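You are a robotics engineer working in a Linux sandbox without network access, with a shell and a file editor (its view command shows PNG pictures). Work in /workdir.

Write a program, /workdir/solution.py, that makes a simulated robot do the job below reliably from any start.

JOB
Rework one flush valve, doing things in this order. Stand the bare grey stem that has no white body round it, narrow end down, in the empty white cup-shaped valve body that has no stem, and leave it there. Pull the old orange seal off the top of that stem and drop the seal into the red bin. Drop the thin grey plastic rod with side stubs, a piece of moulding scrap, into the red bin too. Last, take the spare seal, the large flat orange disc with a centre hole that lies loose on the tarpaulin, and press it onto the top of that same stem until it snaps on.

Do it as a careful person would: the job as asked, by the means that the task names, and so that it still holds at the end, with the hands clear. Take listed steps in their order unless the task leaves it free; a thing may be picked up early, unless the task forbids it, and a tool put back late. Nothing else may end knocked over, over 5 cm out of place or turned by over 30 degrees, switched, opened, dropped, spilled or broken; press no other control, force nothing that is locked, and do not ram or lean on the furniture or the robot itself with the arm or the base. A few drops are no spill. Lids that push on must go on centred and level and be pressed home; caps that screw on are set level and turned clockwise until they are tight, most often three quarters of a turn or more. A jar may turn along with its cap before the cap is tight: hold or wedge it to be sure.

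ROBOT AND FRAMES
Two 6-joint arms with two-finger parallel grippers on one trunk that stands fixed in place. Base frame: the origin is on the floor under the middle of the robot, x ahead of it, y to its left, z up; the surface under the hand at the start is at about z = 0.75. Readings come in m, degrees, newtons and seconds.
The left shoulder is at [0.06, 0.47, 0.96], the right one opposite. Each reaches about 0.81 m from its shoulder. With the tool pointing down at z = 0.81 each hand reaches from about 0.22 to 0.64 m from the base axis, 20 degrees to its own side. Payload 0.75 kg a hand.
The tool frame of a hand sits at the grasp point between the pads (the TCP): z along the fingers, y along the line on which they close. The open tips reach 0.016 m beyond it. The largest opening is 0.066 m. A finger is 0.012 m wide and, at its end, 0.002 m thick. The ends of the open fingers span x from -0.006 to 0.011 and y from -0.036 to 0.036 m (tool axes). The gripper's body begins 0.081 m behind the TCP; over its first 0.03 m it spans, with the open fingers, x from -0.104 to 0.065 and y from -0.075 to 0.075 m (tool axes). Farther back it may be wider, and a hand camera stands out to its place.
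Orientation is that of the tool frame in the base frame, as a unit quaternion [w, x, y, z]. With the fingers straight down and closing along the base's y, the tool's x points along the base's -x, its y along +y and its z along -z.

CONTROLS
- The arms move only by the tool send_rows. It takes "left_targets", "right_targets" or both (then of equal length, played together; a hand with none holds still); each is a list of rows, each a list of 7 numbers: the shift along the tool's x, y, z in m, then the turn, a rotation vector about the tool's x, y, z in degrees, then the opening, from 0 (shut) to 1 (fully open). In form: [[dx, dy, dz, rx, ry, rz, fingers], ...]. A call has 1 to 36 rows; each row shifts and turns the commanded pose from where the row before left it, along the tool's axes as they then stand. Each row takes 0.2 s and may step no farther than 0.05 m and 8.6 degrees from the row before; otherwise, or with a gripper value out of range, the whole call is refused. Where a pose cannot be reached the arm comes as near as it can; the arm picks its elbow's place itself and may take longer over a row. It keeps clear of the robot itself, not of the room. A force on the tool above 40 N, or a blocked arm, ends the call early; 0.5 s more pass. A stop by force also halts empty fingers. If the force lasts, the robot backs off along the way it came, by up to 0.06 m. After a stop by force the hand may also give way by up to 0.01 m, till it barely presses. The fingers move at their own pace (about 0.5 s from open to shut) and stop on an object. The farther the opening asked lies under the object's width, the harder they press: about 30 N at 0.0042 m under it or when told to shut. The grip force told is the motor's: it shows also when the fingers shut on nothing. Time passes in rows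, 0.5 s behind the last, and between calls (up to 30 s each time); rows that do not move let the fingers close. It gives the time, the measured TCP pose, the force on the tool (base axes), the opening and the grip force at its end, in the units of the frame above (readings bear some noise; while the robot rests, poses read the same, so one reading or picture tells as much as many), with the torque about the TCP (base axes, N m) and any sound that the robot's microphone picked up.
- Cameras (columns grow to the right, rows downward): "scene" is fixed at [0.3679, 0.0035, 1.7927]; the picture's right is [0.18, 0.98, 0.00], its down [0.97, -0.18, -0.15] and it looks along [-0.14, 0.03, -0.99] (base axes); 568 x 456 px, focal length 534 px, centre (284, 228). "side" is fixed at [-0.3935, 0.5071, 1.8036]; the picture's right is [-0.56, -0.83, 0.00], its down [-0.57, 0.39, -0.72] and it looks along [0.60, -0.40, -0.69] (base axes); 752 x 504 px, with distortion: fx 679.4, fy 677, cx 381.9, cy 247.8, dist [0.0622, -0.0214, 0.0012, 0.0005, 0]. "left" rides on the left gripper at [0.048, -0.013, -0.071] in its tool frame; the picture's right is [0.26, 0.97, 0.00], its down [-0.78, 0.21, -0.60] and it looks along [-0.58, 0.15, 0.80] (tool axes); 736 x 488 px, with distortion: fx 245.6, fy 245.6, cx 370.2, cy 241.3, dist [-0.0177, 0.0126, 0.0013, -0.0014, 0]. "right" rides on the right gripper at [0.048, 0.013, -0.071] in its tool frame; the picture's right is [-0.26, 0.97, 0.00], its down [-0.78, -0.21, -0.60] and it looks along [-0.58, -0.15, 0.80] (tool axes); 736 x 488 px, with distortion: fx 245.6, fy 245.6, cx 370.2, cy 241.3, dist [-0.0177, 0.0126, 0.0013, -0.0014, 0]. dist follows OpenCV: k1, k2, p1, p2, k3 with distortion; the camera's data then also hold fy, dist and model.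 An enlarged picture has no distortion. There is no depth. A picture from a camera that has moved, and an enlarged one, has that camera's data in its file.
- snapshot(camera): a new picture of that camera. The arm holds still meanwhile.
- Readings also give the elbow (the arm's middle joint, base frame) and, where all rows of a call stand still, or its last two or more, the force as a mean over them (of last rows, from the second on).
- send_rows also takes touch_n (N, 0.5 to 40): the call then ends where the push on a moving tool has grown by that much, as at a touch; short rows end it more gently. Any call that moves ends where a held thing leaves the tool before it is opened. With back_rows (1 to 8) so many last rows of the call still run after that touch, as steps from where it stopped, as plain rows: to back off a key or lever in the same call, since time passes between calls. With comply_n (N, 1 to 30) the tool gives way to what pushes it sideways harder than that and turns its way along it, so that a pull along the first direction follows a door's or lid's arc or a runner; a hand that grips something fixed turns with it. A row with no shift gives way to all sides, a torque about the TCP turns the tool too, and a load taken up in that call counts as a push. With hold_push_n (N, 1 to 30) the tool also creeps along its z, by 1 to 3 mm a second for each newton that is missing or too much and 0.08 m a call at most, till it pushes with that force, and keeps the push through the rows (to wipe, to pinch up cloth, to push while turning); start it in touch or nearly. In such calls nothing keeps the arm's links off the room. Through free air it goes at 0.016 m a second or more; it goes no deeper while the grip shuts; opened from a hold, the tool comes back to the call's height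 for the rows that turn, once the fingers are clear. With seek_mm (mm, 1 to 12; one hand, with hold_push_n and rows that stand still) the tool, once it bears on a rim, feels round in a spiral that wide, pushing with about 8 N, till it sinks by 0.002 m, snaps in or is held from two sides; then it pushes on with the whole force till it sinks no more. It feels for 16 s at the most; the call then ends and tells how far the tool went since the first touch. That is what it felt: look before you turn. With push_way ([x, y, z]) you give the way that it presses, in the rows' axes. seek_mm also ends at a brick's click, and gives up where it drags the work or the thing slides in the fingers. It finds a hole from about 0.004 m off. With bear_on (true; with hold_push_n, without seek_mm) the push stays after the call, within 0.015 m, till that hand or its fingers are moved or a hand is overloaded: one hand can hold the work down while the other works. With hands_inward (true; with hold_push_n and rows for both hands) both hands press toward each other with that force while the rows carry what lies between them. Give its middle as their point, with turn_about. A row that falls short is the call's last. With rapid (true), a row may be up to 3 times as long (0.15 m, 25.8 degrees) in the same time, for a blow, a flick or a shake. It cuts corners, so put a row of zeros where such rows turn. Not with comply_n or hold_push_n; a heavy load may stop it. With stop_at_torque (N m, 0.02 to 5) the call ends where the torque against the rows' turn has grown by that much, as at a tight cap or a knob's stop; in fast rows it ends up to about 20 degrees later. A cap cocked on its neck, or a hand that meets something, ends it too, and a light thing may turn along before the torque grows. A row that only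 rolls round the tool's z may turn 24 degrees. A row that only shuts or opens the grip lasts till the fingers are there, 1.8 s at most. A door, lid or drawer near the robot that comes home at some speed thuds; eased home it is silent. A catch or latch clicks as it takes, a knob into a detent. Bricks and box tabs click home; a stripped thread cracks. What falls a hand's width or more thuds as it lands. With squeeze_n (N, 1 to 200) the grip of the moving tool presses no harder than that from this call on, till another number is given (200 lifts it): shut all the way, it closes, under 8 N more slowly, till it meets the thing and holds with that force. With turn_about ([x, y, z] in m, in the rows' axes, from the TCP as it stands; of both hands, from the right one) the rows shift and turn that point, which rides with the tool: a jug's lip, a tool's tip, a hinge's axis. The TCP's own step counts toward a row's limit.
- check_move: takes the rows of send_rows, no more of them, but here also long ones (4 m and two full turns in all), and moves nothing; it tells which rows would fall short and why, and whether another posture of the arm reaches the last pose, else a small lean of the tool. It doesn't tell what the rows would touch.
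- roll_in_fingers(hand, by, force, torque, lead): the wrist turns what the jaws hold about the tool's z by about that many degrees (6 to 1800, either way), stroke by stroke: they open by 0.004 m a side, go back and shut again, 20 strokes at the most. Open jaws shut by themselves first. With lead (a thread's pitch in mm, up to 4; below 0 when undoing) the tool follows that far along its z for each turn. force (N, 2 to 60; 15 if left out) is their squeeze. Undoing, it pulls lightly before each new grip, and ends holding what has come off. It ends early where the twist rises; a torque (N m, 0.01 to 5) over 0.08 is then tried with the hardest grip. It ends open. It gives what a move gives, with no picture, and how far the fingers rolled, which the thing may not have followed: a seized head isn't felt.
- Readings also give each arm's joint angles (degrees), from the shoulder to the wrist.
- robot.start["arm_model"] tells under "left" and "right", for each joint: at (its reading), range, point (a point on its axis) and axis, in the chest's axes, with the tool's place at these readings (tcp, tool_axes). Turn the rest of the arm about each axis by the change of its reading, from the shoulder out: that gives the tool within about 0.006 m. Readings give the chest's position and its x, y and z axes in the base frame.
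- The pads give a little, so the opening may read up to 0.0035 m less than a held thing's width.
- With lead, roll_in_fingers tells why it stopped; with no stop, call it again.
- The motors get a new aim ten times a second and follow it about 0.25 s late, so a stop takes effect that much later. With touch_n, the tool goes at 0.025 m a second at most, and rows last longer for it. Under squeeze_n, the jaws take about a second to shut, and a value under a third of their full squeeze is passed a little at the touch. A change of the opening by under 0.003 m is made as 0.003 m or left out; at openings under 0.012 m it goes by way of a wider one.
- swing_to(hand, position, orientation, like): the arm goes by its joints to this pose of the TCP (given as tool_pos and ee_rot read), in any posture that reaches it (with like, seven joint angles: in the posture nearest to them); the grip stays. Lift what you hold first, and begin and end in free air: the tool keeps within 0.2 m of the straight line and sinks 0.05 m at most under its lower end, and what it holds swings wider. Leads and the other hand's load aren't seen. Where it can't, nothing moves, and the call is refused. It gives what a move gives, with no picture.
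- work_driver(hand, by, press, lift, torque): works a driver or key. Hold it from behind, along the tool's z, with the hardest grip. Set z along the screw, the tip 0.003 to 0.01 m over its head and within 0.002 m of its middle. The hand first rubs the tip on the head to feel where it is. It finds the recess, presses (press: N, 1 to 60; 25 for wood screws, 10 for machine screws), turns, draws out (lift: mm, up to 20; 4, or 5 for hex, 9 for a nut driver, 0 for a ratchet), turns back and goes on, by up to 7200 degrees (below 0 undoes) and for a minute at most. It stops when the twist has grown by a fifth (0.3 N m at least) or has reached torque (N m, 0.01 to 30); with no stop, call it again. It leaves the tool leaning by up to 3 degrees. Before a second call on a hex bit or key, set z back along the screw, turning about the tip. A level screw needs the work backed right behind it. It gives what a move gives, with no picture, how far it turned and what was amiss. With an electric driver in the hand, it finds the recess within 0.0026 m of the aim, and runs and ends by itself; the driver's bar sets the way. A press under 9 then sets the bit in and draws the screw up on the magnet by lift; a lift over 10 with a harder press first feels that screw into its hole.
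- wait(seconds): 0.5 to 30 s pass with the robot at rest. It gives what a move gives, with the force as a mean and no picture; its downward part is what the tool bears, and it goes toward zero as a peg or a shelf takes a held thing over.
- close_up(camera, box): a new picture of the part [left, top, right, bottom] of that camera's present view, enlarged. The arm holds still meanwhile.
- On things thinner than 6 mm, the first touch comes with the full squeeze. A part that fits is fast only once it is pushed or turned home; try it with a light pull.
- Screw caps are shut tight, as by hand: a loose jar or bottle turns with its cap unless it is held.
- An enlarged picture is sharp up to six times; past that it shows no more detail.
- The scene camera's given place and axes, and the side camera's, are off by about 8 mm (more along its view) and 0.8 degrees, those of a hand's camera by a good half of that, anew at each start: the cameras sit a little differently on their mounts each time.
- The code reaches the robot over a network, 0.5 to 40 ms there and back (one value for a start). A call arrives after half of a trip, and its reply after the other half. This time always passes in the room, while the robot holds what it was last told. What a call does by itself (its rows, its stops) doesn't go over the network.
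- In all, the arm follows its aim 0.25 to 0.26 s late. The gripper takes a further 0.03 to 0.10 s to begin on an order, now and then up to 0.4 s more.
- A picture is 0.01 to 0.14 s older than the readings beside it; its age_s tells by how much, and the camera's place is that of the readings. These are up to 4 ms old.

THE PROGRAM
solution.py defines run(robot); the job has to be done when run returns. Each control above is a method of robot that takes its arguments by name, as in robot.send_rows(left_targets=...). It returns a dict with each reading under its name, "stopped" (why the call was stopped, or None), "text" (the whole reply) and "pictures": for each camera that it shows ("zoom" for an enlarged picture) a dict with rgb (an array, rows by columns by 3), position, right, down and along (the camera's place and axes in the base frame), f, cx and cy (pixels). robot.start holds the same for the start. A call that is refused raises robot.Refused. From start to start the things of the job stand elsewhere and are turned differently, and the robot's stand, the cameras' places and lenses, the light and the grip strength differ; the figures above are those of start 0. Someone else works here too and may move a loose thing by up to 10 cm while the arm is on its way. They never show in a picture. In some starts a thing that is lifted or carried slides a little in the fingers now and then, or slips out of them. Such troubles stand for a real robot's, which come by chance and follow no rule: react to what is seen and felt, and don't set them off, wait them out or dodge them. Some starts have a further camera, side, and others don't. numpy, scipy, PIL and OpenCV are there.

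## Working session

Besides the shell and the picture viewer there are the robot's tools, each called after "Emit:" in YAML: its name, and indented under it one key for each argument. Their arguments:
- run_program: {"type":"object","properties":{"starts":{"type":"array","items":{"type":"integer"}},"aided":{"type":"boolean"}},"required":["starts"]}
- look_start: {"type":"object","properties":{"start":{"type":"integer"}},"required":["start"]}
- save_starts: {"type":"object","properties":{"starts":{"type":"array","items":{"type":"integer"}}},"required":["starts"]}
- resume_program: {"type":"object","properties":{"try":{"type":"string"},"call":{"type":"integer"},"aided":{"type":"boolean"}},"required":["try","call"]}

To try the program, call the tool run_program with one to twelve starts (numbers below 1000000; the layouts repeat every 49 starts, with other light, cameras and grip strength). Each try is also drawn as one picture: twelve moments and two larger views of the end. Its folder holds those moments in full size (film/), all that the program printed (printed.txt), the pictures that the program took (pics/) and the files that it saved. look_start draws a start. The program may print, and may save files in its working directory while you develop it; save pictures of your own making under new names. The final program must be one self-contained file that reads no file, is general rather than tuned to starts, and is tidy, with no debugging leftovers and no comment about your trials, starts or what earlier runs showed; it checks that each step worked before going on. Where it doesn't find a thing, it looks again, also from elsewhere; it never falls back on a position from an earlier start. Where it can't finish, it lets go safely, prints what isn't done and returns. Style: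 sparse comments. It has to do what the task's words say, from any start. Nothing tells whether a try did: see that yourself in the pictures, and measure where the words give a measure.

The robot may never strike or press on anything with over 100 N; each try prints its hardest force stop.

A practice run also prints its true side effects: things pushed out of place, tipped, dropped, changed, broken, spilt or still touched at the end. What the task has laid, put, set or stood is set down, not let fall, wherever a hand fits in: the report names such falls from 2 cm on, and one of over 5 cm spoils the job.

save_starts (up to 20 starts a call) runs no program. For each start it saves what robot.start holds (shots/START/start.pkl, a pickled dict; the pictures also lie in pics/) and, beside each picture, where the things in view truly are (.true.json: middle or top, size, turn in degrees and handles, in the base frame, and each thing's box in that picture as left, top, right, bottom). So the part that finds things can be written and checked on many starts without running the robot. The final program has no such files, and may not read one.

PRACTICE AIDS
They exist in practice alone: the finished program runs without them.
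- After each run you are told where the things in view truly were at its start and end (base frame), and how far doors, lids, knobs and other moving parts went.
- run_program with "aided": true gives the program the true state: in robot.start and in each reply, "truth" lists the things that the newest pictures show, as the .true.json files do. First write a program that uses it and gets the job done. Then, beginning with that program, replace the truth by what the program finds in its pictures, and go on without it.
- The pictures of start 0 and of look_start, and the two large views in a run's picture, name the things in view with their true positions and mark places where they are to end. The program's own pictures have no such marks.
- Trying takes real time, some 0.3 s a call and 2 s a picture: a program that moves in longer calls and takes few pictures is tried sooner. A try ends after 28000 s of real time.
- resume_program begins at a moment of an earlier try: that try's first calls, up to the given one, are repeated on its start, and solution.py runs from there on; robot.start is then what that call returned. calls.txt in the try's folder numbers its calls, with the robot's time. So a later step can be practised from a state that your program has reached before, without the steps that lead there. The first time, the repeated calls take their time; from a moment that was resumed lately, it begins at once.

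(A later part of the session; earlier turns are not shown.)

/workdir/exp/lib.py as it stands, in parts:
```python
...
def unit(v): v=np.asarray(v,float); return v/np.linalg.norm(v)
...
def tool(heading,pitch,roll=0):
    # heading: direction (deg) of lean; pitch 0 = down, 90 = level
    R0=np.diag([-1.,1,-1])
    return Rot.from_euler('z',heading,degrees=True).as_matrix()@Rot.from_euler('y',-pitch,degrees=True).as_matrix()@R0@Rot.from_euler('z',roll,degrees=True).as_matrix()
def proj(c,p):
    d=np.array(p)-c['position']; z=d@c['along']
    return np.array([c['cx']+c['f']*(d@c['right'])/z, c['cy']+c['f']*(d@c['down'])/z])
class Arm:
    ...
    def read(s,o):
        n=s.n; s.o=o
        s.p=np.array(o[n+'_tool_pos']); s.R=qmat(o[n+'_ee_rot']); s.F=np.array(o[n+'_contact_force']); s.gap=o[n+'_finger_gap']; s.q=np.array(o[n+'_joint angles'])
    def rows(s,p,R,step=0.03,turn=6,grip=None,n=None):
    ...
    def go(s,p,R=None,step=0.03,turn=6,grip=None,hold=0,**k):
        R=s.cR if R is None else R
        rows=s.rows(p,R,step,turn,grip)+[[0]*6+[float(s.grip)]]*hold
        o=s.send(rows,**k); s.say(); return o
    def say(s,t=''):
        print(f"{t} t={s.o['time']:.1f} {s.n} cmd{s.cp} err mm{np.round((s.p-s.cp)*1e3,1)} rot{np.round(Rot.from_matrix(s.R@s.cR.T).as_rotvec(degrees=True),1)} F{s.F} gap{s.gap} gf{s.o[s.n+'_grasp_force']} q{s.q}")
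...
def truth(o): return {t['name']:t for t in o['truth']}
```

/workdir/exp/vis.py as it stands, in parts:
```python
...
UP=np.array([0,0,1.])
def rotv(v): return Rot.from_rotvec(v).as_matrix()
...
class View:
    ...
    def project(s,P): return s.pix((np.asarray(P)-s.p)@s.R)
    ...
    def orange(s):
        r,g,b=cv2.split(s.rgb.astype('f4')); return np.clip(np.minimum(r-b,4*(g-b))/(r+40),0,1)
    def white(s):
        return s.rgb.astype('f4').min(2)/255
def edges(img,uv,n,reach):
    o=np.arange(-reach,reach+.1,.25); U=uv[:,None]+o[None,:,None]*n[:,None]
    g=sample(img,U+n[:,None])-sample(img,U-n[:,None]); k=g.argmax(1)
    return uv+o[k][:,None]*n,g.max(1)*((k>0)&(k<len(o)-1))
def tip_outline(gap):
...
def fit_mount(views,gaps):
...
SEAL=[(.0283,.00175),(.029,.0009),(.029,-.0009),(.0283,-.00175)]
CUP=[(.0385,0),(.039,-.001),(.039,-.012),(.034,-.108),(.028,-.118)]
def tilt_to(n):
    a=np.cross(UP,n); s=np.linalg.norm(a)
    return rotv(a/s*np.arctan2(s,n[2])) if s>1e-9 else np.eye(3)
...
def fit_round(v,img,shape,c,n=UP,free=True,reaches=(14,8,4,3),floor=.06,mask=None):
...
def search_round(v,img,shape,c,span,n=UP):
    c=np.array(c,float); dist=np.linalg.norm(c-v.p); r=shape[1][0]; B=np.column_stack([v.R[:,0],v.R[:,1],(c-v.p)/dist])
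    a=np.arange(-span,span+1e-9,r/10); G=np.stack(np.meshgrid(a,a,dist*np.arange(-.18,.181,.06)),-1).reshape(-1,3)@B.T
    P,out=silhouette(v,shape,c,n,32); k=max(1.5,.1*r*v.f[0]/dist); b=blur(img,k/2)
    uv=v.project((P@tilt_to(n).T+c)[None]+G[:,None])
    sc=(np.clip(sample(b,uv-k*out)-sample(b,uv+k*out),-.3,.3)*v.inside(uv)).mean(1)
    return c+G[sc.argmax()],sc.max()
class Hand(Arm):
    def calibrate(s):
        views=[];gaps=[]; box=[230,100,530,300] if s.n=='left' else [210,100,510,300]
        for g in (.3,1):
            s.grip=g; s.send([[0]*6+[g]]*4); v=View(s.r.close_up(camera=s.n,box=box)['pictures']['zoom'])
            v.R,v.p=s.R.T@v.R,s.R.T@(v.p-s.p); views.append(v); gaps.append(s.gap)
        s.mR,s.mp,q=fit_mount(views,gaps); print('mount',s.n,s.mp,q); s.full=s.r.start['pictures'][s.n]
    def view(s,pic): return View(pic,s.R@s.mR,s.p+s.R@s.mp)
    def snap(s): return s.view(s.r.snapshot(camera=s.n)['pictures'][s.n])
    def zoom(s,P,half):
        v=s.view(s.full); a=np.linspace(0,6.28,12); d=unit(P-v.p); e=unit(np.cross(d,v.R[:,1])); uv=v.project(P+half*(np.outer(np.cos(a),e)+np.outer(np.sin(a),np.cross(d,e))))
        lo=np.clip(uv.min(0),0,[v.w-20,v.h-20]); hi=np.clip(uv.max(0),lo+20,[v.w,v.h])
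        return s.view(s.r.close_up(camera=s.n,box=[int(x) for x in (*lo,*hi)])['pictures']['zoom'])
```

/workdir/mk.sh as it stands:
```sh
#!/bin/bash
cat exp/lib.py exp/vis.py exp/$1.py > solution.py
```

Emit:
run_program:
  starts: [2,6]
  aided: true

```text
start 2: the program ran to its end; ended at 31 s after 56 calls; force stops 0; side effects: none; picture: runs/008_start2/film.png
truly, at the start (base frame, m): pull-out valve stem middle [0.43, 0.13, 0.869], turned -90.0 degrees; take-apart flush valve middle [0.35, 0.27, 0.809], turned -90.0 degrees; orange seal middle [0.43, 0.13, 0.985], turned -90.0 degrees; reject bin middle [0.32, -0.12, 0.812], turned 0.0 degrees; plastic sprue middle [0.288, 0.199, 0.753], turned 179.0 degrees; spare seal middle [0.5, 0.25, 0.752], turned -90.0 degrees
truly, at the end (base frame, m): pull-out valve stem middle [0.43, 0.13, 0.869], turned -90.0 degrees; take-apart flush valve middle [0.35, 0.27, 0.809], turned -90.0 degrees; orange seal middle [0.43, 0.13, 0.985], turned -90.0 degrees; reject bin middle [0.32, -0.12, 0.812], turned 0.0 degrees; plastic sprue middle [0.288, 0.199, 0.753], turned 179.0 degrees; spare seal middle [0.5, 0.25, 0.752], turned -90.0 degrees; rubber washer middle [0.538, -0.054, 0.789], turned 144.0 degrees; torn rubber washer middle [0.622, 0.538, 0.786], turned 17.0 degrees; valve base middle [0.622, 0.534, 0.785], turned 17.0 degrees; rubber washer middle [0.527, -0.063, 0.79], turned 25.0 degrees; rubber washer middle [0.562, -0.051, 0.753], turned -99.0 degrees; rubber washer middle [0.589, -0.084, 0.806], turned -51.0 degrees; rubber washer middle [0.582, -0.06, 0.759], turned 46.0 degrees; rubber washer middle [0.748, 0.487, 0.787], turned -141.0 degrees; valve base middle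 [0.75, 0.484, 0.785], turned -141.0 degrees; rubber washer middle [0.507, -0.086, 0.778], turned 122.0 degrees
truly, parts that move: valve stem slides from 0 (shut) to -32 (open) mm: 1.5 at the start, 0.4 to 1.5 on the way, 0.4 at the end
mount left [ 0.0533 -0.0088 -0.0744] 0.9078947368421053
 t=4.4 left cmd[0.3495 0.3242 1.1   ] err mm[ 1.9 -0.9 -2.9] rot[ 0.2  0.6 -0. ] F[13.9 -7.8  8.4] gap0.0659 gf0.1 q[26.7 -5.3  0.  89.   0.2 97.3 26.7]
 t=5.9 left cmd[0.33  0.25  1.085] err mm[-3.7  2.   1. ] rot[0.2 0.1 0.4] F[-9.7  9.8 -7.8] gap0.0659 gf0.0 q[39.3 -2.6  0.  88.1 -0.1 94.8 19.7]
 t=7.6 left cmd[0.4   0.16  1.055] err mm[-0.5  2.8  0. ] rot[0.4 0.2 0.2] F[-12.8  13.   -7.1] gap0.0659 gf0.0 q[42.4 12.9  0.  74.7 -0.7 83.   2.7]
 t=9.4 left cmd[0.37  0.19  1.045] err mm[ 1.8 -2.7 -5.4] rot[ 0.9  0.9 -0.1] F[ 11.5 -11.8   4.8] gap0.0659 gf0.1 q[ 41.1  -8.2   0.  109.7   3.1  44.9  -5.7]
 t=11.4 left cmd[0.37  0.19  1.025] err mm[ 0.1 -2.7 -0.3] rot[ 3.9  3.7 -0.5] F[11.7 -9.9  0.9] gap0.0659 gf0.0 q[ 40.3 -14.6   0.  132.3  56.7   5.2 -59.5]
 t=13.2 left cmd[0.3   0.32  1.018] err mm[ 0.  -2.5 13.1] rot[ 3.1  3.1 -0.1] F[11.4 -9.2  2.3] gap0.0659 gf0.1 q[ 22.5 -44.7   0.  148.4  34.3  26.  -42.2]
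 t=16.2 left cmd[0.35  0.27  1.048] err mm[0.  1.  9.4] rot[3.1 2.9 0.1] F[-12.3  10.1  -9.3] gap0.0659 gf0.0 q[34.9  1.3  0.  89.1 -0.8 93.8 -5.1]
 t=18.1 left cmd[0.35  0.27  0.928] err mm[-6.1  4.1 14.6] rot[ 2.7  2.4 -0.1] F[ 1.9 -3.5  7.1] gap0.0659 gf0.1 q[ 35.1   3.9   0.  108.3  -0.9  71.4  -4.8]
 t=20.7 left cmd[0.35  0.27  0.928] err mm[-6.   4.7 11.7] rot[ 2.9  2.9 -0.1] F[-6.5  4.6 -1.1] gap0.0659 gf0.1 q[ 34.9   4.3   0.  108.4  -0.8  71.3  44.9]
 t=22.8 left cmd[0.5    0.28   0.9518] err mm[-7.4  2.8  2.6] rot[3.  3.3 0.2] F[-20.6   9.3  -4.7] gap0.0659 gf0.0 q[24.  27.1  0.  71.8 -1.4 85.4 24.3]
 t=24.4 left cmd[0.5    0.25   0.8518] err mm[-5.8  9.2  7. ] rot[2.9 2.8 0.1] F[ 4.8 -1.7  6.1] gap0.0659 gf0.1 q[26.5 34.4  0.  78.2 -1.3 71.1 27. ]
 t=25.6 left cmd[0.5    0.25   0.7918] err mm[-9.3  9.7  7.1] rot[2.8 2.9 0. ] F[ 3.7 -3.   4.7] gap0.0659 gf0.1 q[26.5 39.3  0.  82.1 -1.3 62.3 27.1]
 t=27.2 left cmd[0.5    0.25   0.7918] err mm[-14.6  15.  -13. ] rot[3.7 4.6 0.2] F[18.  -9.7 -6.9] gap0.0659 gf0.0 q[ 29.3  38.    0.   89.7 -10.8  52.2  55.6]
 t=28.8 left cmd[0.5    0.25   0.8518] err mm[-17.   12.5 -17.8] rot[4.4 5.  0.1] F[-3.   1.  -8.7] gap0.0659 gf0.1 q[26.8 36.3  0.  80.3 -1.8 69.9 27.5]
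 t=30.8 left cmd[0.5    0.25   1.0018] err mm[ -1.8   2.5 -14.4] rot[4.1 4.8 0.1] F[-6.4  4.  -9.7] gap0.0659 gf0.1 q[27.  32.4  0.  56.8 -1.4 97.1 27. ]

start 6: the program ran to its end; ended at 30 s after 55 calls; force stops 0; side effects: none; picture: runs/008_start6/film.png
truly, at the start (base frame, m): pull-out valve stem middle [0.43, 0.08, 0.869], turned -90.0 degrees; take-apart flush valve middle [0.35, 0.22, 0.809], turned -90.0 degrees; orange seal middle [0.43, 0.08, 0.985], turned -90.0 degrees; reject bin middle [0.32, -0.17, 0.812], turned 0.0 degrees; plastic sprue middle [0.343, 0.084, 0.753], turned 146.0 degrees; rubber washer middle [0.527, -0.113, 0.79], turned 25.0 degrees; rubber washer middle [0.507, -0.136, 0.778], turned 122.0 degrees; rubber washer middle [0.538, -0.105, 0.789], turned 144.0 degrees; rubber washer middle [0.514, -0.142, 0.778], turned 87.0 degrees; rubber washer middle [0.521, -0.152, 0.779], turned 82.0 degrees; rubber washer middle [0.527, -0.161, 0.779], turned -179.0 degrees; rubber washer middle [0.536, -0.173, 0.778], turned -121.0 degrees; rubber washer middle [0.589, -0.134, 0.806], turned -51.0 degrees; rubber washer middle [0.562, -0.139, 0.774], turned -118.0 degrees; rubber washer middle [0.548, -0.183, 0.776], turned -64.0 degrees; spare seal middle [0.5, 0.2, 0.752], turned -90.0 degrees
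truly, at the end (base frame, m): pull-out valve stem middle [0.43, 0.08, 0.869], turned -90.0 degrees; take-apart flush valve middle [0.35, 0.22, 0.809], turned -90.0 degrees; orange seal middle [0.43, 0.08, 0.985], turned -90.0 degrees; reject bin middle [0.32, -0.17, 0.812], turned 0.0 degrees; plastic sprue middle [0.343, 0.084, 0.753], turned 146.0 degrees; spare seal middle [0.5, 0.2, 0.752], turned -90.0 degrees; rubber washer middle [0.538, -0.105, 0.789], turned 144.0 degrees; torn rubber washer middle [0.622, 0.487, 0.786], turned 17.0 degrees; valve base middle [0.622, 0.484, 0.785], turned 17.0 degrees; rubber washer middle [0.527, -0.113, 0.79], turned 25.0 degrees; rubber washer middle [0.507, -0.136, 0.778], turned 122.0 degrees; rubber washer middle [0.514, -0.142, 0.778], turned 87.0 degrees; rubber washer middle [0.562, -0.101, 0.753], turned -99.0 degrees; rubber washer middle [0.589, -0.134, 0.806], turned -51.0 degrees; rubber washer middle [0.521, -0.152, 0.779], turned 82.0 degrees; rubber washer middle [0.748, 0.437, 0.787], turned -141.0 degrees
truly, parts that move: valve stem slides from 0 (shut) to -32 (open) mm: 0.4 at the start, 0.4 to 0.4 on the way, 0.4 at the end
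mount left [ 0.0479 -0.0125 -0.0716] 0.9342105263157895
 t=4.3 left cmd[0.3014 0.187  1.1   ] err mm[ 2.2 -1.5 -4.7] rot[0.8 0.8 0.2] F[ 11.8 -13.5   8.4] gap0.0658 gf0.0 q[49.4  4.6  0.  77.6  0.  99.5 49.4]
 t=5.9 left cmd[0.33  0.2   1.085] err mm[-1.4 -0.1  3.8] rot[-0.1  0.   0.2] F[ 0.7 -1.7  4.5] gap0.0658 gf0.0 q[45.1  4.5  0.  79.   0.  96.5 25.3]
 t=7.7 left cmd[0.4   0.11  1.055] err mm[-1.5  3.3  0.9] rot[0.1 0.6 0.5] F[-8.2 11.2 -4.5] gap0.0658 gf0.0 q[46.9 20.6  0.  63.1 -1.  87.   7.3]
 t=9.4 left cmd[0.37  0.14  1.045] err mm[ 1.6 -0.7 -7.1] rot[0.9 0.8 0.3] F[ 10.2 -11.3   3.5] gap0.0658 gf0.3 q[ 47.3  -2.    0.  103.1  -2.   45.2   3.6]
 t=11.3 left cmd[0.37  0.14  1.025] err mm[ 2.5  0.  -1.9] rot[3.7 4.2 0.1] F[  8.8 -10.7  -0.4] gap0.0658 gf0.1 q[ 47.6  -7.9   0.  125.9 -39.5   3.6  41. ]
 t=13.1 left cmd[0.3   0.27  1.018] err mm[ 0.3 -2.1 15.7] rot[ 2.8  3.  -0.3] F[ 8.2 -9.1  1.5] gap0.0658 gf0.0 q[ 40.  -38.2   0.  145.    0.4  17.3  -0.7]
 t=16.0 left cmd[0.35  0.22  1.048] err mm[ 0.3  0.5 10.4] rot[ 2.5  3.  -0. ] F[-10.9  11.3  -8.7] gap0.0658 gf0.1 q[40.7  7.2  0.  81.4 -0.1 95.4  0.7]
 t=17.8 left cmd[0.35  0.22  0.928] err mm[-4.4  5.2 14.3] rot[2.3 2.6 0.1] F[ 2.8 -1.1  6.3] gap0.0658 gf0.1 q[ 40.6   9.3   0.  101.1  -0.1  73.2   0.7]
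 t=20.4 left cmd[0.35  0.22  0.928] err mm[-5.3  4.6 12.2] rot[ 2.5  2.9 -0.1] F[-5.1  5.3 -0.3] gap0.0658 gf0.1 q[ 40.8   9.6   0.  101.1   0.   73.1  50.6]
 t=22.4 left cmd[0.5    0.23   0.9518] err mm[-5.9  2.5  3.1] rot[2.8 3.2 0.2] F[-19.6  10.3  -6.2] gap0.0658 gf0.0 q[29.1 32.3  0.  63.  -0.9 88.9 29.3]
 t=23.9 left cmd[0.5    0.2    0.8518] err mm[-7.2  9.   6.3] rot[2.8 2.8 0.1] F[ 5.3 -2.2  4.9] gap0.0658 gf0.1 q[31.5 39.1  0.  70.  -0.9 74.8 31.8]
 t=25.1 left cmd[0.5    0.2    0.7918] err mm[-10.4  10.5   6.5] rot[2.8 2.9 0.1] F[ 4.2 -2.2  5.4] gap0.0658 gf0.0 q[31.5 43.5  0.  74.1 -0.9 66.3 31.9]
 t=26.6 left cmd[0.5    0.2    0.7918] err mm[-16.3  14.5 -13.7] rot[ 3.6  4.8 -0.1] F[ 8.6 -5.3 -8.5] gap0.0658 gf0.1 q[34.4 42.   0.  81.8 -9.9 56.6 59.4]
 t=28.2 left cmd[0.5    0.2    0.8518] err mm[-13.7   9.  -12.6] rot[ 3.6  4.7 -0.1] F[-6.8  3.9 -7.1] gap0.0658 gf0.1 q[31.7 40.9  0.  70.7 -0.6 74.4 31.8]
 t=30.2 left cmd[0.5    0.2    1.0018] err mm[-1.4  1.   1. ] rot[ 2.6  3.3 -0. ] F[-24.6  14.   -9.2] gap0.0658 gf0.1 q[ 31.7  38.2   0.   43.5  -0.6 102.5  31.6]
```

```bash
cd /workdir; cat > tools/env.py <<'E'
import os
exec(open('/workdir/exp/lib.py').read()); exec(open('/workdir/exp/vis.py').read())
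def mkview(d):
    v=View.__new__(View); v.__dict__.update(d); return v
def draw(v,*uvs):
    im=v.rgb[:,:,::-1].copy()
    for uv in uvs:
        for u in np.reshape(uv,(-1,2)): cv2.circle(im,(int(round(u[0]*8)),int(round(u[1]*8))),8,(0,255,0),-1,cv2.LINE_AA,3)
    return im
def sheet(ims,out='v/g.png',nc=5,w=380,h=330):
    T=[]
    for im in ims:
        s=min(w/im.shape[1],h/im.shape[0]); im=cv2.resize(im,None,fx=s,fy=s,interpolation=cv2.INTER_AREA); c=np.zeros((h+1,w+1,3),'u1'); c[:im.shape[0],:im.shape[1]]=im; T.append(c)
    while len(T)%nc: T.append(T[0]*0)
    cv2.imwrite(out,np.vstack([np.hstack(T[i:i+nc]) for i in range(0,len(T),nc)]))
E
cat > tools/a4.py <<'E'
exec(open('tools/env.py').read())
import sys
ims=[]
for f in sys.argv[1:]:
    d=pickle.load(open(f+'/d.pkl','rb'))
    for i,r in enumerate(d['D']):
        o=f"{i:2d} q{np.round(r['q'][[0,1,3,4,5,6]])} "; X=[];Y=[]
        for k,z in r['z'].items():
            v=mkview(z); img=v.white() if k=='C' else v.orange(); sh=CUP if k=='C' else SEAL
            c,sc=search_round(v,img,sh,d[k],.04); F=fit_round(v,img,sh,c)
            if F and F['q']>.5:
                o+=f"\n      {k} d{np.round((F['c']-d[k])*1e3,1)} n{np.round(np.degrees(F['n'][:2]),1)} q{F['q']:.2f} rms{F['rms']:.2f} dist {np.linalg.norm(F['c']-v.p):.2f}"
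            if F: ims.append(draw(v,F['uv']))
        print(o)
sheet(ims[:20])
E
python3 tools/a4.py runs/008_start2 | sed 's/  */ /g' | tr '\n' '|' | sed 's/| \?\([0-9]* q\)/\n\1/g'
```

```text
 0 q[39. -3. 88. -0. 95. 20.] | S d[3.8 5.3 0.6] n[-1.7 -1.5] q0.61 rms0.22 dist 0.27| N d[12. 12.8 5.8] n[-1.7 -2. ] q1.00 rms0.24 dist 0.47| C d[8.6 9.6 2.9] n[-2.4 -2.1] q0.94 rms0.24 dist 0.30
1 q[42. 13. 75. -1. 83. 3.] | S d[3.2 2.6 1.1] n[-1.3 -1. ] q0.93 rms0.29 dist 0.17| N d[10.9 9.3 6.1] n[-1.5 -2.1] q1.00 rms0.04 dist 0.40
2 q[ 41. -8. 110. 3. 45. -6.] | S d[ 0.3 -0.7 -0.3] n[-1.6 -1.7] q0.90 rms0.25 dist 0.19| N d[9.2 5.3 4. ] n[-1.8 -1.6] q0.86 rms0.23 dist 0.38
3 q[ 40. -15. 132. 57. 5. -60.] | S d[-13.5 0.5 1.6] n[-0.4 -2.3] q0.67 rms0.48 dist 0.17
4 q[ 22. -45. 148. 34. 26. -42.] | S d[-7.2 -4.7 -8.5] n[-0.4 -2.4] q0.75 rms0.47 dist 0.32
5 q[35. 1. 89. -1. 94. -5.] | S d[ 1.2 6. -0.8] n[-1.4 -2.4] q0.95 rms0.24 dist 0.25| N d[ 9.3 12.5 3.6] n[-1.4 -2.3] q1.00 rms0.24 dist 0.43| C d[6.6 9.7 1.5] n[-2.4 -1.5] q1.00 rms0.24 dist 0.27
6 q[ 35. 4. 108. -1. 71. -5.] | N d[5.9 2.8 2.3] n[-1.6 -1.7] q1.00 rms0.21 dist 0.34| C d[3.6 3.5 1. ] n[-1.8 -1.6] q0.93 rms0.26 dist 0.16
7 q[ 35. 4. 108. -1. 71. 45.] | N d[6.2 3.1 2.4] n[-1.8 -1.7] q1.00 rms0.24 dist 0.33| C d[3.5 3.3 1. ] n[-1.9 -2.1] q0.93 rms0.24 dist 0.16
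8 q[24. 27. 72. -1. 85. 24.] | N d[3.1 9.2 0. ] n[-0.2 -2.2] q1.00 rms0.22 dist 0.29
9 q[26. 34. 78. -1. 71. 27.] | N d[2.4 4. 0.4] n[-0.5 -2.3] q1.00 rms0.21 dist 0.19
10 q[26. 39. 82. -1. 62. 27.] | N d[0.9 0.4 0. ] n[-0.5 -1.9] q0.99 rms0.22 dist 0.14
11 q[ 29. 38. 90. -11. 52. 56.] | N d[ 1.3 -2.2 0.3] n[-1.2 -1.9] q0.86 rms0.21 dist 0.12
12 q[27. 36. 80. -2. 70. 28.] | N d[1.4 2.2 0.2] n[-0.6 -2.1] q1.00 rms0.20 dist 0.17
13 q[27. 32. 57. -1. 97. 27.] | N d[ 5.1 10.5 1.5] n[ 0. -2.2] q1.00 rms0.24 dist 0.32|
```

View /workdir/v/g.png

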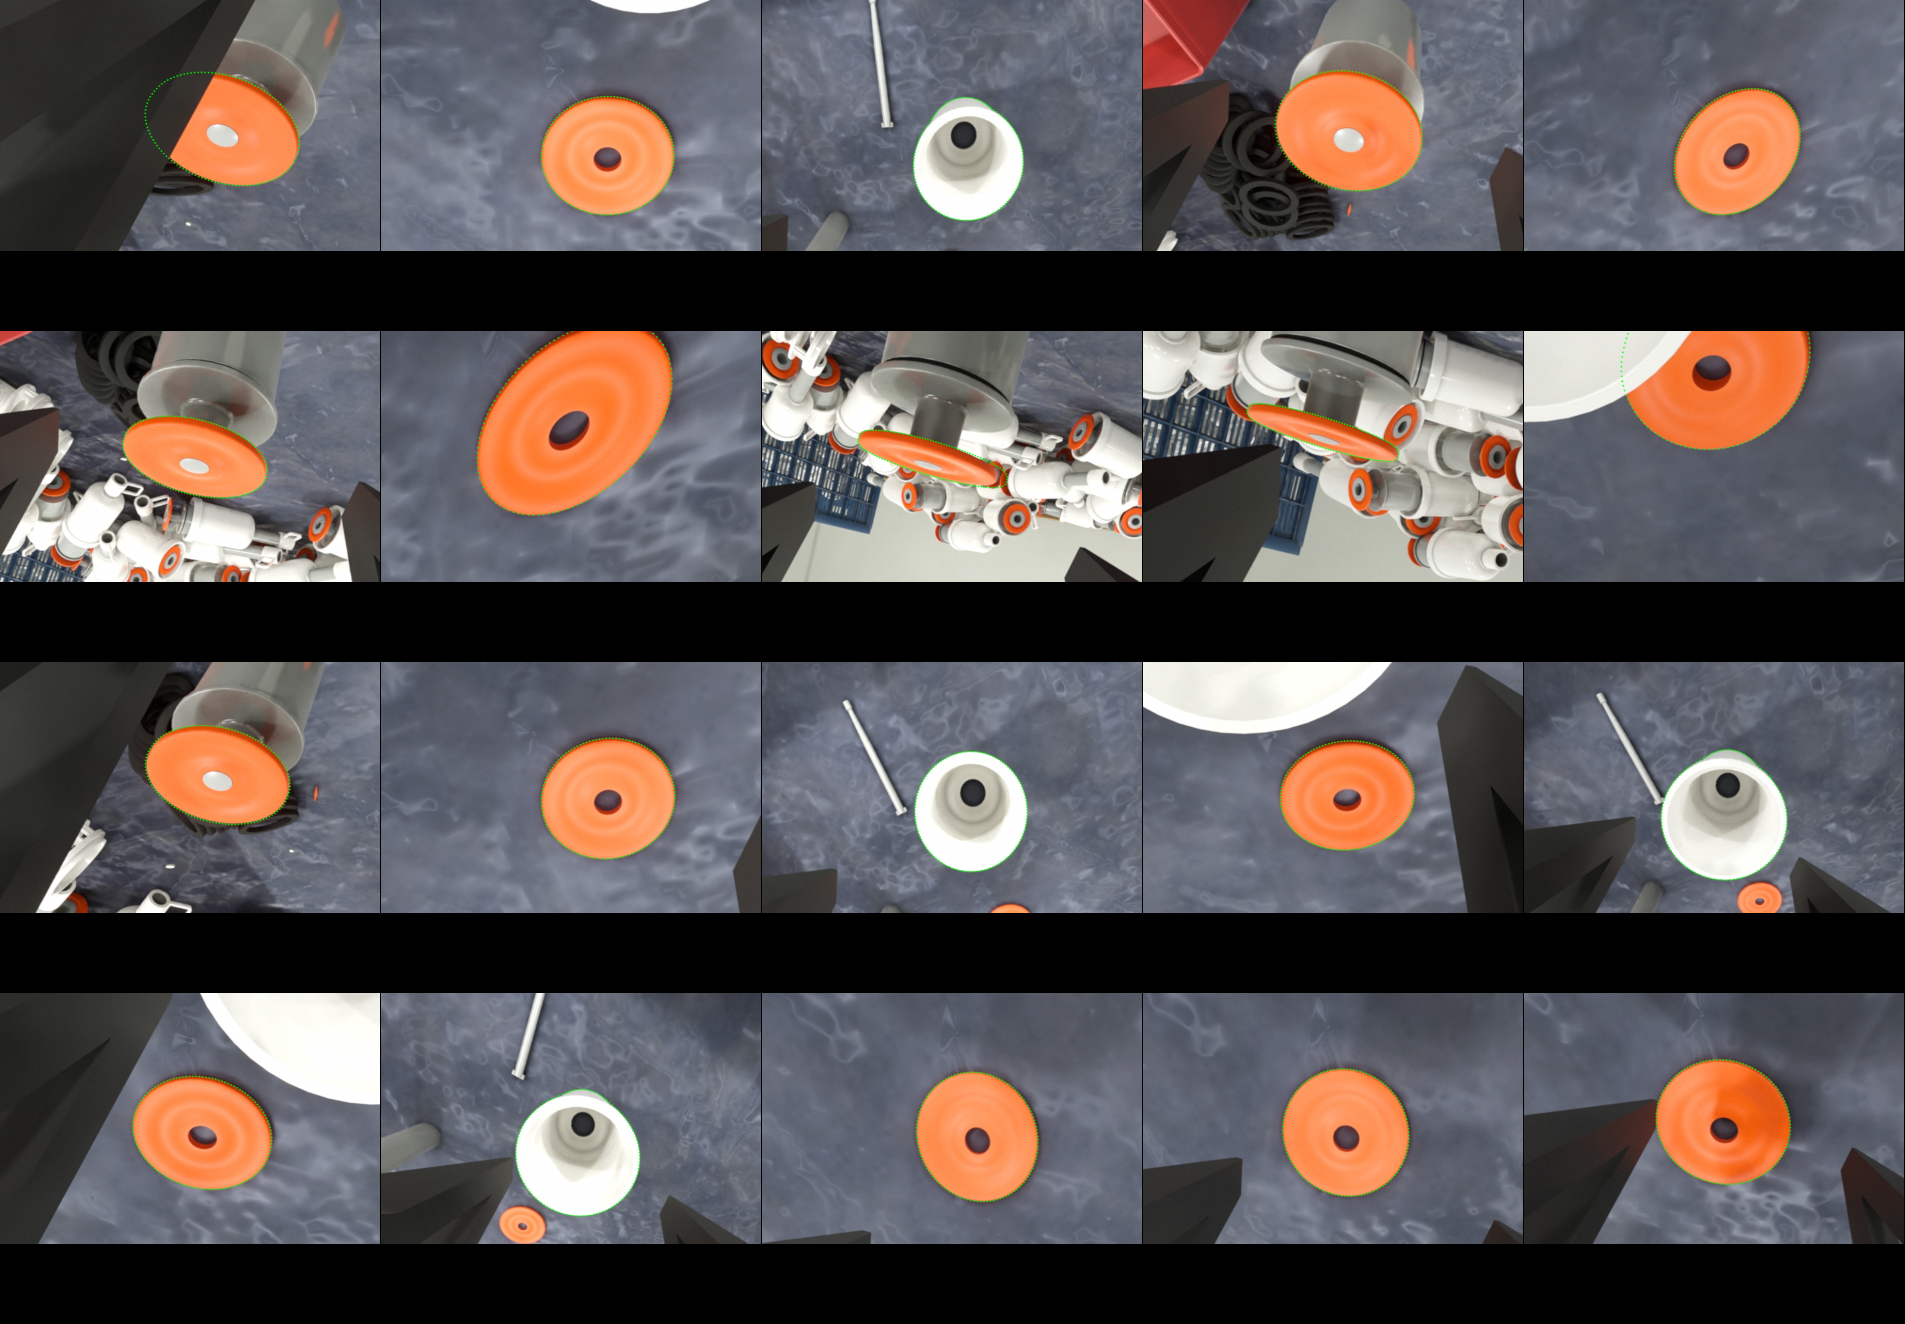

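```bash
cd /workdir; cat > exp/e5.py <<'E'
def run(robot):
    L=Hand(robot,'left'); Rr=Hand(robot,'right')
    L.say=lambda *a:None
    L.go([0.40,0.36,1.05],tool(-20,0))
    for ax in range(3):
        o=''
        for d in [2,2,2,2,0,0,-2,-2,-2,-2,-2,0,5,5,-5,-5]:
            p0=L.p.copy(); L.go(L.cp+np.eye(3)[ax]*d/1e3); o+=f"{d}:{(L.p-p0)[ax]*1e3:.1f}({(L.p-L.cp)[ax]*1e3:.1f},{L.F[ax]:.0f}) "
        print(ax,o)
    sh=np.array([.06,-.47,0])
    Rr.go([0.35,-0.35,1.15],tool(20,30))
    for h in [20]:
        d=np.array([np.cos(np.radians(h)),np.sin(np.radians(h)),0])
        for r,pit in [(.55,45),(.66,60),(.72,72),(.76,80),(.78,86),(.79,90),(.80,90),(.81,90),(.78,90),(.74,90)]:
            o=Rr.go(sh+d*r+[0,0,1.02],tool(h,pit))
            t=[l for l in o['text'].split('\n') if not l.startswith(('left','right','chest','time'))]
            if t: print(t)
E
./mk.sh e5
```

```text
(no output)
```

Emit:
run_program:
  starts: [2]

```text
start 2: the program ran to its end; ended at 50 s after 60 calls; force stops 2, the hardest at 40 N; side effects: none; picture: runs/009_start2/film.png
truly, at the start (base frame, m): pull-out valve stem middle [0.43, 0.13, 0.869], turned -90.0 degrees; take-apart flush valve middle [0.35, 0.27, 0.809], turned -90.0 degrees; orange seal middle [0.43, 0.13, 0.985], turned -90.0 degrees; reject bin middle [0.32, -0.12, 0.812], turned 0.0 degrees; plastic sprue middle [0.288, 0.199, 0.753], turned 179.0 degrees; spare seal middle [0.5, 0.25, 0.752], turned -90.0 degrees
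truly, at the end (base frame, m): pull-out valve stem middle [0.43, 0.13, 0.869], turned -90.0 degrees; take-apart flush valve middle [0.35, 0.27, 0.809], turned -90.0 degrees; orange seal middle [0.43, 0.13, 0.985], turned -90.0 degrees; reject bin middle [0.32, -0.12, 0.812], turned 0.0 degrees; plastic sprue middle [0.288, 0.199, 0.753], turned 179.0 degrees; open flush valve middle [0.897, -0.353, 0.835], turned 156.0 degrees; spare seal middle [0.5, 0.25, 0.752], turned -90.0 degrees; rubber washer middle [0.642, -0.18, 0.77], turned -123.0 degrees; valve stem middle [0.888, -0.381, 0.823], slid to -0.0233 (shut 0.0, open -0.032); rubber washer middle [0.642, -0.165, 0.771], turned 43.0 degrees; rubber washer middle [0.641, -0.151, 0.773], turned -10.0 degrees; rubber washer middle [0.614, -0.103, 0.798], turned -64.0 degrees; rubber washer middle [0.639, -0.141, 0.773], turned 76.0 degrees; valve stem middle [0.92, -0.227, 0.787], slid to 0.0186 (shut 0.0, open -0.032); rubber washer middle [0.69, -0.103, 0.77], turned -111.0 degrees; rubber washer middle [0.64, -0.132, 0.773], turned 83.0 degrees
truly, parts that move: valve stem slides from 0 (shut) to -32 (open) mm: 1.5 at the start, -23.3 to 18.6 on the way, 18.6 at the end
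0.1 q[ 23.7 -25.1   0.  103.   -2.3  73.2   4.1]
 t=41.0 right cmd[ 0.5768 -0.2819  1.02  ] err mm[-2.3 -1.9 -1.4] rot[-0.6  0.4  0.2] F[-12.9  -4.5  -1.5] gap0.0659 gf0.1 q[19.9 11.6  0.  94.  -0.1 30.1 -0.4]
 t=42.4 right cmd[ 0.6802 -0.2443  1.02  ] err mm[-2.7 -4.1 -4.3] rot[-0.8  0.7 -0.2] F[-15.8  -7.5  -0.3] gap0.0659 gf0.0 q[19.8 28.4  0.  76.5 -0.6 16.1  0.1]
 t=43.5 right cmd[ 0.7366 -0.2237  1.02  ] err mm[ 0.7 -2.8 -5.1] rot[-0.9  0.9 -0. ] F[-18.7  -8.1   0.6] gap0.0659 gf0.0 q[19.8 40.2  0.  63.4  0.1  5.6 -0.7]
 t=44.5 right cmd[ 0.7742 -0.2101  1.02  ] err mm[ 1.7 -3.3 -4.1] rot[-0.7  1.  -0.3] F[-23.7  -9.5   0.5] gap0.0659 gf0.2 q[19.7 50.3  0.  49.5 -0.1  1.4 -0.3]
 t=45.5 right cmd[ 0.793  -0.2032  1.02  ] err mm[ 0.6 -0.3 -5.6] rot[-0.9  1.  -0. ] F[-27.3  -7.7   1.3] gap0.0659 gf0.0 q[20.  57.1  0.  40.5  2.  -2.4 -2.5]
 t=46.2 right cmd[ 0.8024 -0.1998  1.02  ] err mm[-0.2 -0.1 -5.6] rot[-0.7  1.1  0. ] F[-29.1  -9.    1.7] gap0.0659 gf0.0 q[20.  61.4  0.  34.9  0.3 -4.9 -0.6]
STOP stopped in row 1 (right hand): the force on the tool passed its limit at 40 N (the readings are from after the stop); the commanded pose is now the measured one
 t=47.3 right cmd[ 0.8118 -0.1964  1.02  ] err mm[-2.2 -4.4 27. ] rot[ 0.1 -1.2 -0.2] F[-21.5 -10.   -0.1] gap0.0659 gf0.1 q[19.8 64.8  0.  23.5 -0.8  0.6  0.5]
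['stops so far: 1, the hardest at 40 N', 'stopped in row 1 (right hand): the force on the tool passed its limit at 40 N (the readings are from after the stop); the commanded pose is now the measured one']
STOP stopped in row 1 (right hand): the force on the tool passed its limit at 40 N (the readings are from after the stop); the commanded pose is now the measured one
 t=48.2 right cmd[ 0.8212 -0.193   1.02  ] err mm[-16.1  -7.8  68.5] rot[ 1.3 -4.1 -0.2] F[-11.3  -6.2  -0.3] gap0.0659 gf0.1 q[19.9 63.4  0.  20.4 -1.   1.9  0.8]
['stops so far: 2, the hardest at 40 N', 'stopped in row 1 (right hand): the force on the tool passed its limit at 40 N (the readings are from after the stop); the commanded pose is now the measured one']
 t=49.3 right cmd[ 0.793  -0.2032  1.02  ] err mm[-12.9  -3.   43.3] rot[ 0.7 -2.7 -0. ] F[31.6 12.5 -3.3] gap0.0659 gf0.1 q[ 20.2  51.3   0.   47.8   1.  -11.8  -1.3]
['stops so far: 2, the hardest at 40 N']
 t=50.3 right cmd[ 0.7554 -0.2169  1.02  ] err mm[-13.3  -2.7  51.5] rot[ 1.2 -3.7  0. ] F[22.5  9.  -3. ] gap0.0659 gf0.0 q[ 20.2  40.8   0.   66.7   0.3 -21.4  -0.5]
['stops so far: 2, the hardest at 40 N']
```

```bash
cd /workdir; head -3 runs/009_start2/printed.txt
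```

```text
0 2:0.9(0.0,-6) 2:0.7(-1.3,-12) 2:2.0(-1.3,-15) 2:0.8(-2.5,-15) 0:0.2(-2.3,-14) 0:0.2(-2.1,-13) -2:0.1(0.0,-6) -2:0.0(2.0,5) -2:-0.8(3.2,12) -2:-1.6(3.6,14) -2:-1.7(3.9,17) 0:-0.3(3.6,16) 5:0.0(-1.4,-5) 5:4.0(-2.4,-15) -5:-0.2(2.4,10) -5:-3.9(3.5,17) 
1 2:0.0(-1.4,-5) 2:0.2(-3.2,-6) 2:2.4(-2.8,-7) 2:2.2(-2.6,-6) 0:0.1(-2.5,-6) 0:0.1(-2.4,-6) -2:0.0(-0.4,-3) -2:-1.4(0.2,-0) -2:-1.5(0.7,-1) -2:-2.4(0.3,0) -2:-1.7(0.6,1) 0:-0.1(0.5,2) 5:1.3(-3.2,-3) 5:5.9(-2.3,-6) -5:-2.9(-0.2,-1) -5:-3.9(0.9,-0) 
2 2:0.0(-7.4,-6) 2:1.2(-8.2,-9) 2:1.9(-8.3,-9) 2:2.6(-7.7,-9) 0:0.3(-7.4,-8) 0:0.3(-7.1,-9) -2:0.3(-4.8,-6) -2:0.1(-2.7,3) -2:0.0(-0.7,8) -2:-2.0(-0.7,7) -2:-2.1(-0.8,7) 0:-0.2(-1.0,7) 5:0.2(-5.8,-8) 5:4.5(-6.3,-9) -5:0.4(-0.9,1) -5:-3.4(0.7,7) 
```

```bash
cd /workdir; python3 - <<'E'
s=open('exp/vis.py').read()
s=s.replace("""    return uv+o[k][:,None]*n,g.max(1)*((k>0)&(k<len(o)-1))""","""    j=np.clip(k,2,len(o)-3); i=np.arange(len(k)); a,b,c=g[i,j-2],g[i,j],g[i,j+2]
    d=o[j]+.5*np.clip((a-c)/np.minimum(2*(a-2*b+c),-1e-9),-1,1)
    return uv+d[:,None]*n,b*(j==k)""")
s=s[:s.index('class Hand(Arm)')]
open('exp/vis.py','w').write(s)
E
cat > exp/hand.py <<'E'
def angle(R): return np.degrees(np.linalg.norm(Rot.from_matrix(R).as_rotvec()))
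class Hand(Arm):
    def __init__(s,robot,name):
        super().__init__(robot,name); s.lean=np.eye(3); s.sh=np.array([.06,.47 if name=='left' else -.47,.96]); s.loud=False
    def heading(s,P): d=P-s.sh; return np.degrees(np.arctan2(d[1],d[0]))
    def send(s,rows,**k):
        for i in range(0,len(rows),36):
            o=s.r.send_rows(**{s.n+'_targets':rows[i:i+36]},**k); s.read(o)
            t=[l for l in o['text'].split('\n') if not l.startswith(('left','right','chest','time','stops so'))]
            if t: print('  TEXT',t)
            if o['stopped'] or 'commanded pose is now' in o['text']: s.cp,s.cR=s.p.copy(),s.R.copy(); break
        return o
    def go(s,p,R=None,step=0.03,turn=6,grip=None,hold=0,**k):
        R=s.cR if R is None else s.lean.T@R
        o=s.send(s.rows(p,R,step,turn,grip)+[[0]*6+[float(s.grip)]]*hold,**k)
        if s.loud: s.say()
        return o
    def shift(s,d,**k): return s.go(s.cp+d,**k)
    def settle(s,p,R=None,tol=.001,tries=10):
        for i in range(tries):
            e=p-s.p; w=np.zeros(3) if R is None else Rot.from_matrix(s.lean.T@R@s.R.T).as_rotvec()
            if np.linalg.norm(e)<tol and np.linalg.norm(w)<.01: break
            s.send(s.rows(s.cp+.8*e,rotv(.5*w)@s.cR,.01,3))
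        print(f'   settle {i} err',np.round((s.p-p)*1e3,1),np.degrees(w).round(1),'F',s.F)
    def reach(s,p,R=None,tol=.001,**k):
        s.go(p+np.clip(s.cp-s.p,-.006,.006),R,**k); s.settle(p,R,tol)
    def calibrate(s):
        views=[];gaps=[]; box=[230,100,530,300] if s.n=='left' else [210,100,510,300]
        for g in (.3,1):
            s.grip=g; s.send([[0]*6+[g]]*4); v=View(s.r.close_up(camera=s.n,box=box)['pictures']['zoom'])
            v.R,v.p=s.R.T@v.R,s.R.T@(v.p-s.p); views.append(v); gaps.append(s.gap)
        s.mR,s.mp,q=fit_mount(views,gaps); print('mount',s.n,s.mp,q); s.full=s.r.start['pictures'][s.n]
    @property
    def Rt(s): return s.lean@s.R
    def view(s,pic): return View(pic,s.Rt@s.mR,s.p+s.Rt@s.mp)
    def snap(s): return s.view(s.r.snapshot(camera=s.n)['pictures'][s.n])
    def zoom(s,P,half):
        v=s.view(s.full); a=np.linspace(0,6.28,12); d=unit(P-v.p); e=unit(np.cross(d,v.R[:,1])); uv=v.project(P+half*(np.outer(np.cos(a),e)+np.outer(np.sin(a),np.cross(d,e))))
        lo=np.clip(uv.min(0),0,[v.w-20,v.h-20]); hi=np.clip(uv.max(0),lo+20,[v.w,v.h])
        return s.view(s.r.close_up(camera=s.n,box=[int(x) for x in (*lo,*hi)])['pictures']['zoom'])
    def locate(s,shape,P,span=.025,level=False,n=UP):
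        cup=shape is CUP
        v=s.zoom(P-[0,0,.04*cup],span+(.06 if cup else .03)); img=v.white() if cup else v.orange()
        c,sc=search_round(v,img,shape,P,span,n); F=fit_round(v,img,shape,c,n)
        if F and level and F['q']>.6:
            D=tilt_to(F['n']).T; s.lean=D@s.lean; F['c']=s.p+D@(F['c']-s.p)
        if F: print('  locate','cup' if cup else 'seal',F['c'],np.degrees(F['n'][:2]).round(1),f"q{F['q']:.2f}")
        return F
    def fingers(s,g,**k):
        s.grip=g; o=s.send([[0]*6+[float(g)]]*4,**k); print('  fingers',g,s.gap,o[s.n+'_grasp_force']); return o
def hdir(h): return np.array([np.cos(np.radians(h)),np.sin(np.radians(h)),0])
def side(robot,P,h,cam='side'): return zoom(robot,cam,robot.start['pictures'][cam],P,h)
def tell(o):
    print('  truth',[(t['name'].split()[-2][:4],t['centre'],t['tilt']) for t in o['truth'] if t['name'] in ('pull-out valve stem','take-apart flush valve','orange seal','spare seal')])
def look(robot,P,h=.16,cam='side'):
    c=robot.start['pictures'][cam]; u,v=proj(c,P); r=c['f']*h/((np.array(P)-c['position'])@c['along'])
    H,W=c['rgb'].shape[:2]; rx=r*W/H
    o=robot.close_up(camera=cam,box=[int(max(0,u-rx)),int(max(0,v-r)),int(min(W,u+rx)),int(min(H,v+r))])
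    if 'truth' in o: tell(o)
PAD=np.array([.003,0,0])
def grip_seal(L,S,pitch,depth=0):
    R=tool(L.heading(S),pitch); at=lambda S,b: S-R@(PAD+[0,0,b])
    L.go(at(S,.06)+[0,0,.02],R,grip=1); S=L.locate(SEAL,S,level=True)['c']
    L.reach(at(S,.05),R,tol=.002); S=L.locate(SEAL,S,.012,level=True)['c']
    L.reach(at(S,.025),R,step=.01); L.reach(at(S,depth),R,step=.005,tol=.0015)
    L.fingers(0); return R
E
cat > mk.sh <<'E'
#!/bin/bash
cat exp/lib.py exp/vis.py exp/hand.py exp/$1.py > solution.py
E
cat > exp/e6.py <<'E'
def run(robot):
    T=truth(robot.start); L=Hand(robot,'left'); Rr=Hand(robot,'right')
    S=np.array(T['orange seal']['centre']); C=np.array(T['take-apart flush valve']['centre']); C[2]=.868
    Rr.go([.3,-.3,1.12]); L.calibrate()
    R=grip_seal(L,S,15); F=L.locate(SEAL,L.p+L.Rt@PAD,.01); look(robot,S-[0,0,.08])
    L.shift([0,0,.03],step=.01)
    R=tool(L.heading(C),15); d=hdir(L.heading(C))
    L.go((S+C)*[.5,.5,0]+[0,0,1.13],R); L.go(C*[1,1,0]+[0,0,1.13]-.08*d+.05*np.cross(UP,d),R)
    F=L.locate(SEAL,L.p+L.Rt@PAD,.01); L.snap(); G=L.locate(CUP,C,level=True); C=G['c']
    F=L.locate(SEAL,L.p+L.Rt@PAD,.01)
    n=L.Rt.T@F['n']; c=L.Rt.T@(F['c']-L.p); print('in hand',c,n)
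    R=tilt_to(R@n).T@R
    top=C+[0,0,.117]-R@c
    L.reach(top+[0,0,.145],R); L.snap(); look(robot,C+[0,0,.05])
    L.reach(top+[0,0,.03],R,step=.015); L.reach(top+[0,0,.012],R,step=.005); L.snap(); look(robot,C)
    L.loud=True
    for i in range(8):
        L.shift([0,0,-.002]); print('    dz',(L.p-top)*1e3)
    F=L.locate(SEAL,L.p+L.Rt@PAD,.01); look(robot,C)
    L.fingers(1); F=L.locate(SEAL,L.p+L.Rt@PAD,.01)
    L.shift(-.06*R[:,2],step=.01); L.locate(SEAL,F['c'],.01); look(robot,C)
E
./mk.sh e6
```

```text
(no output)
```

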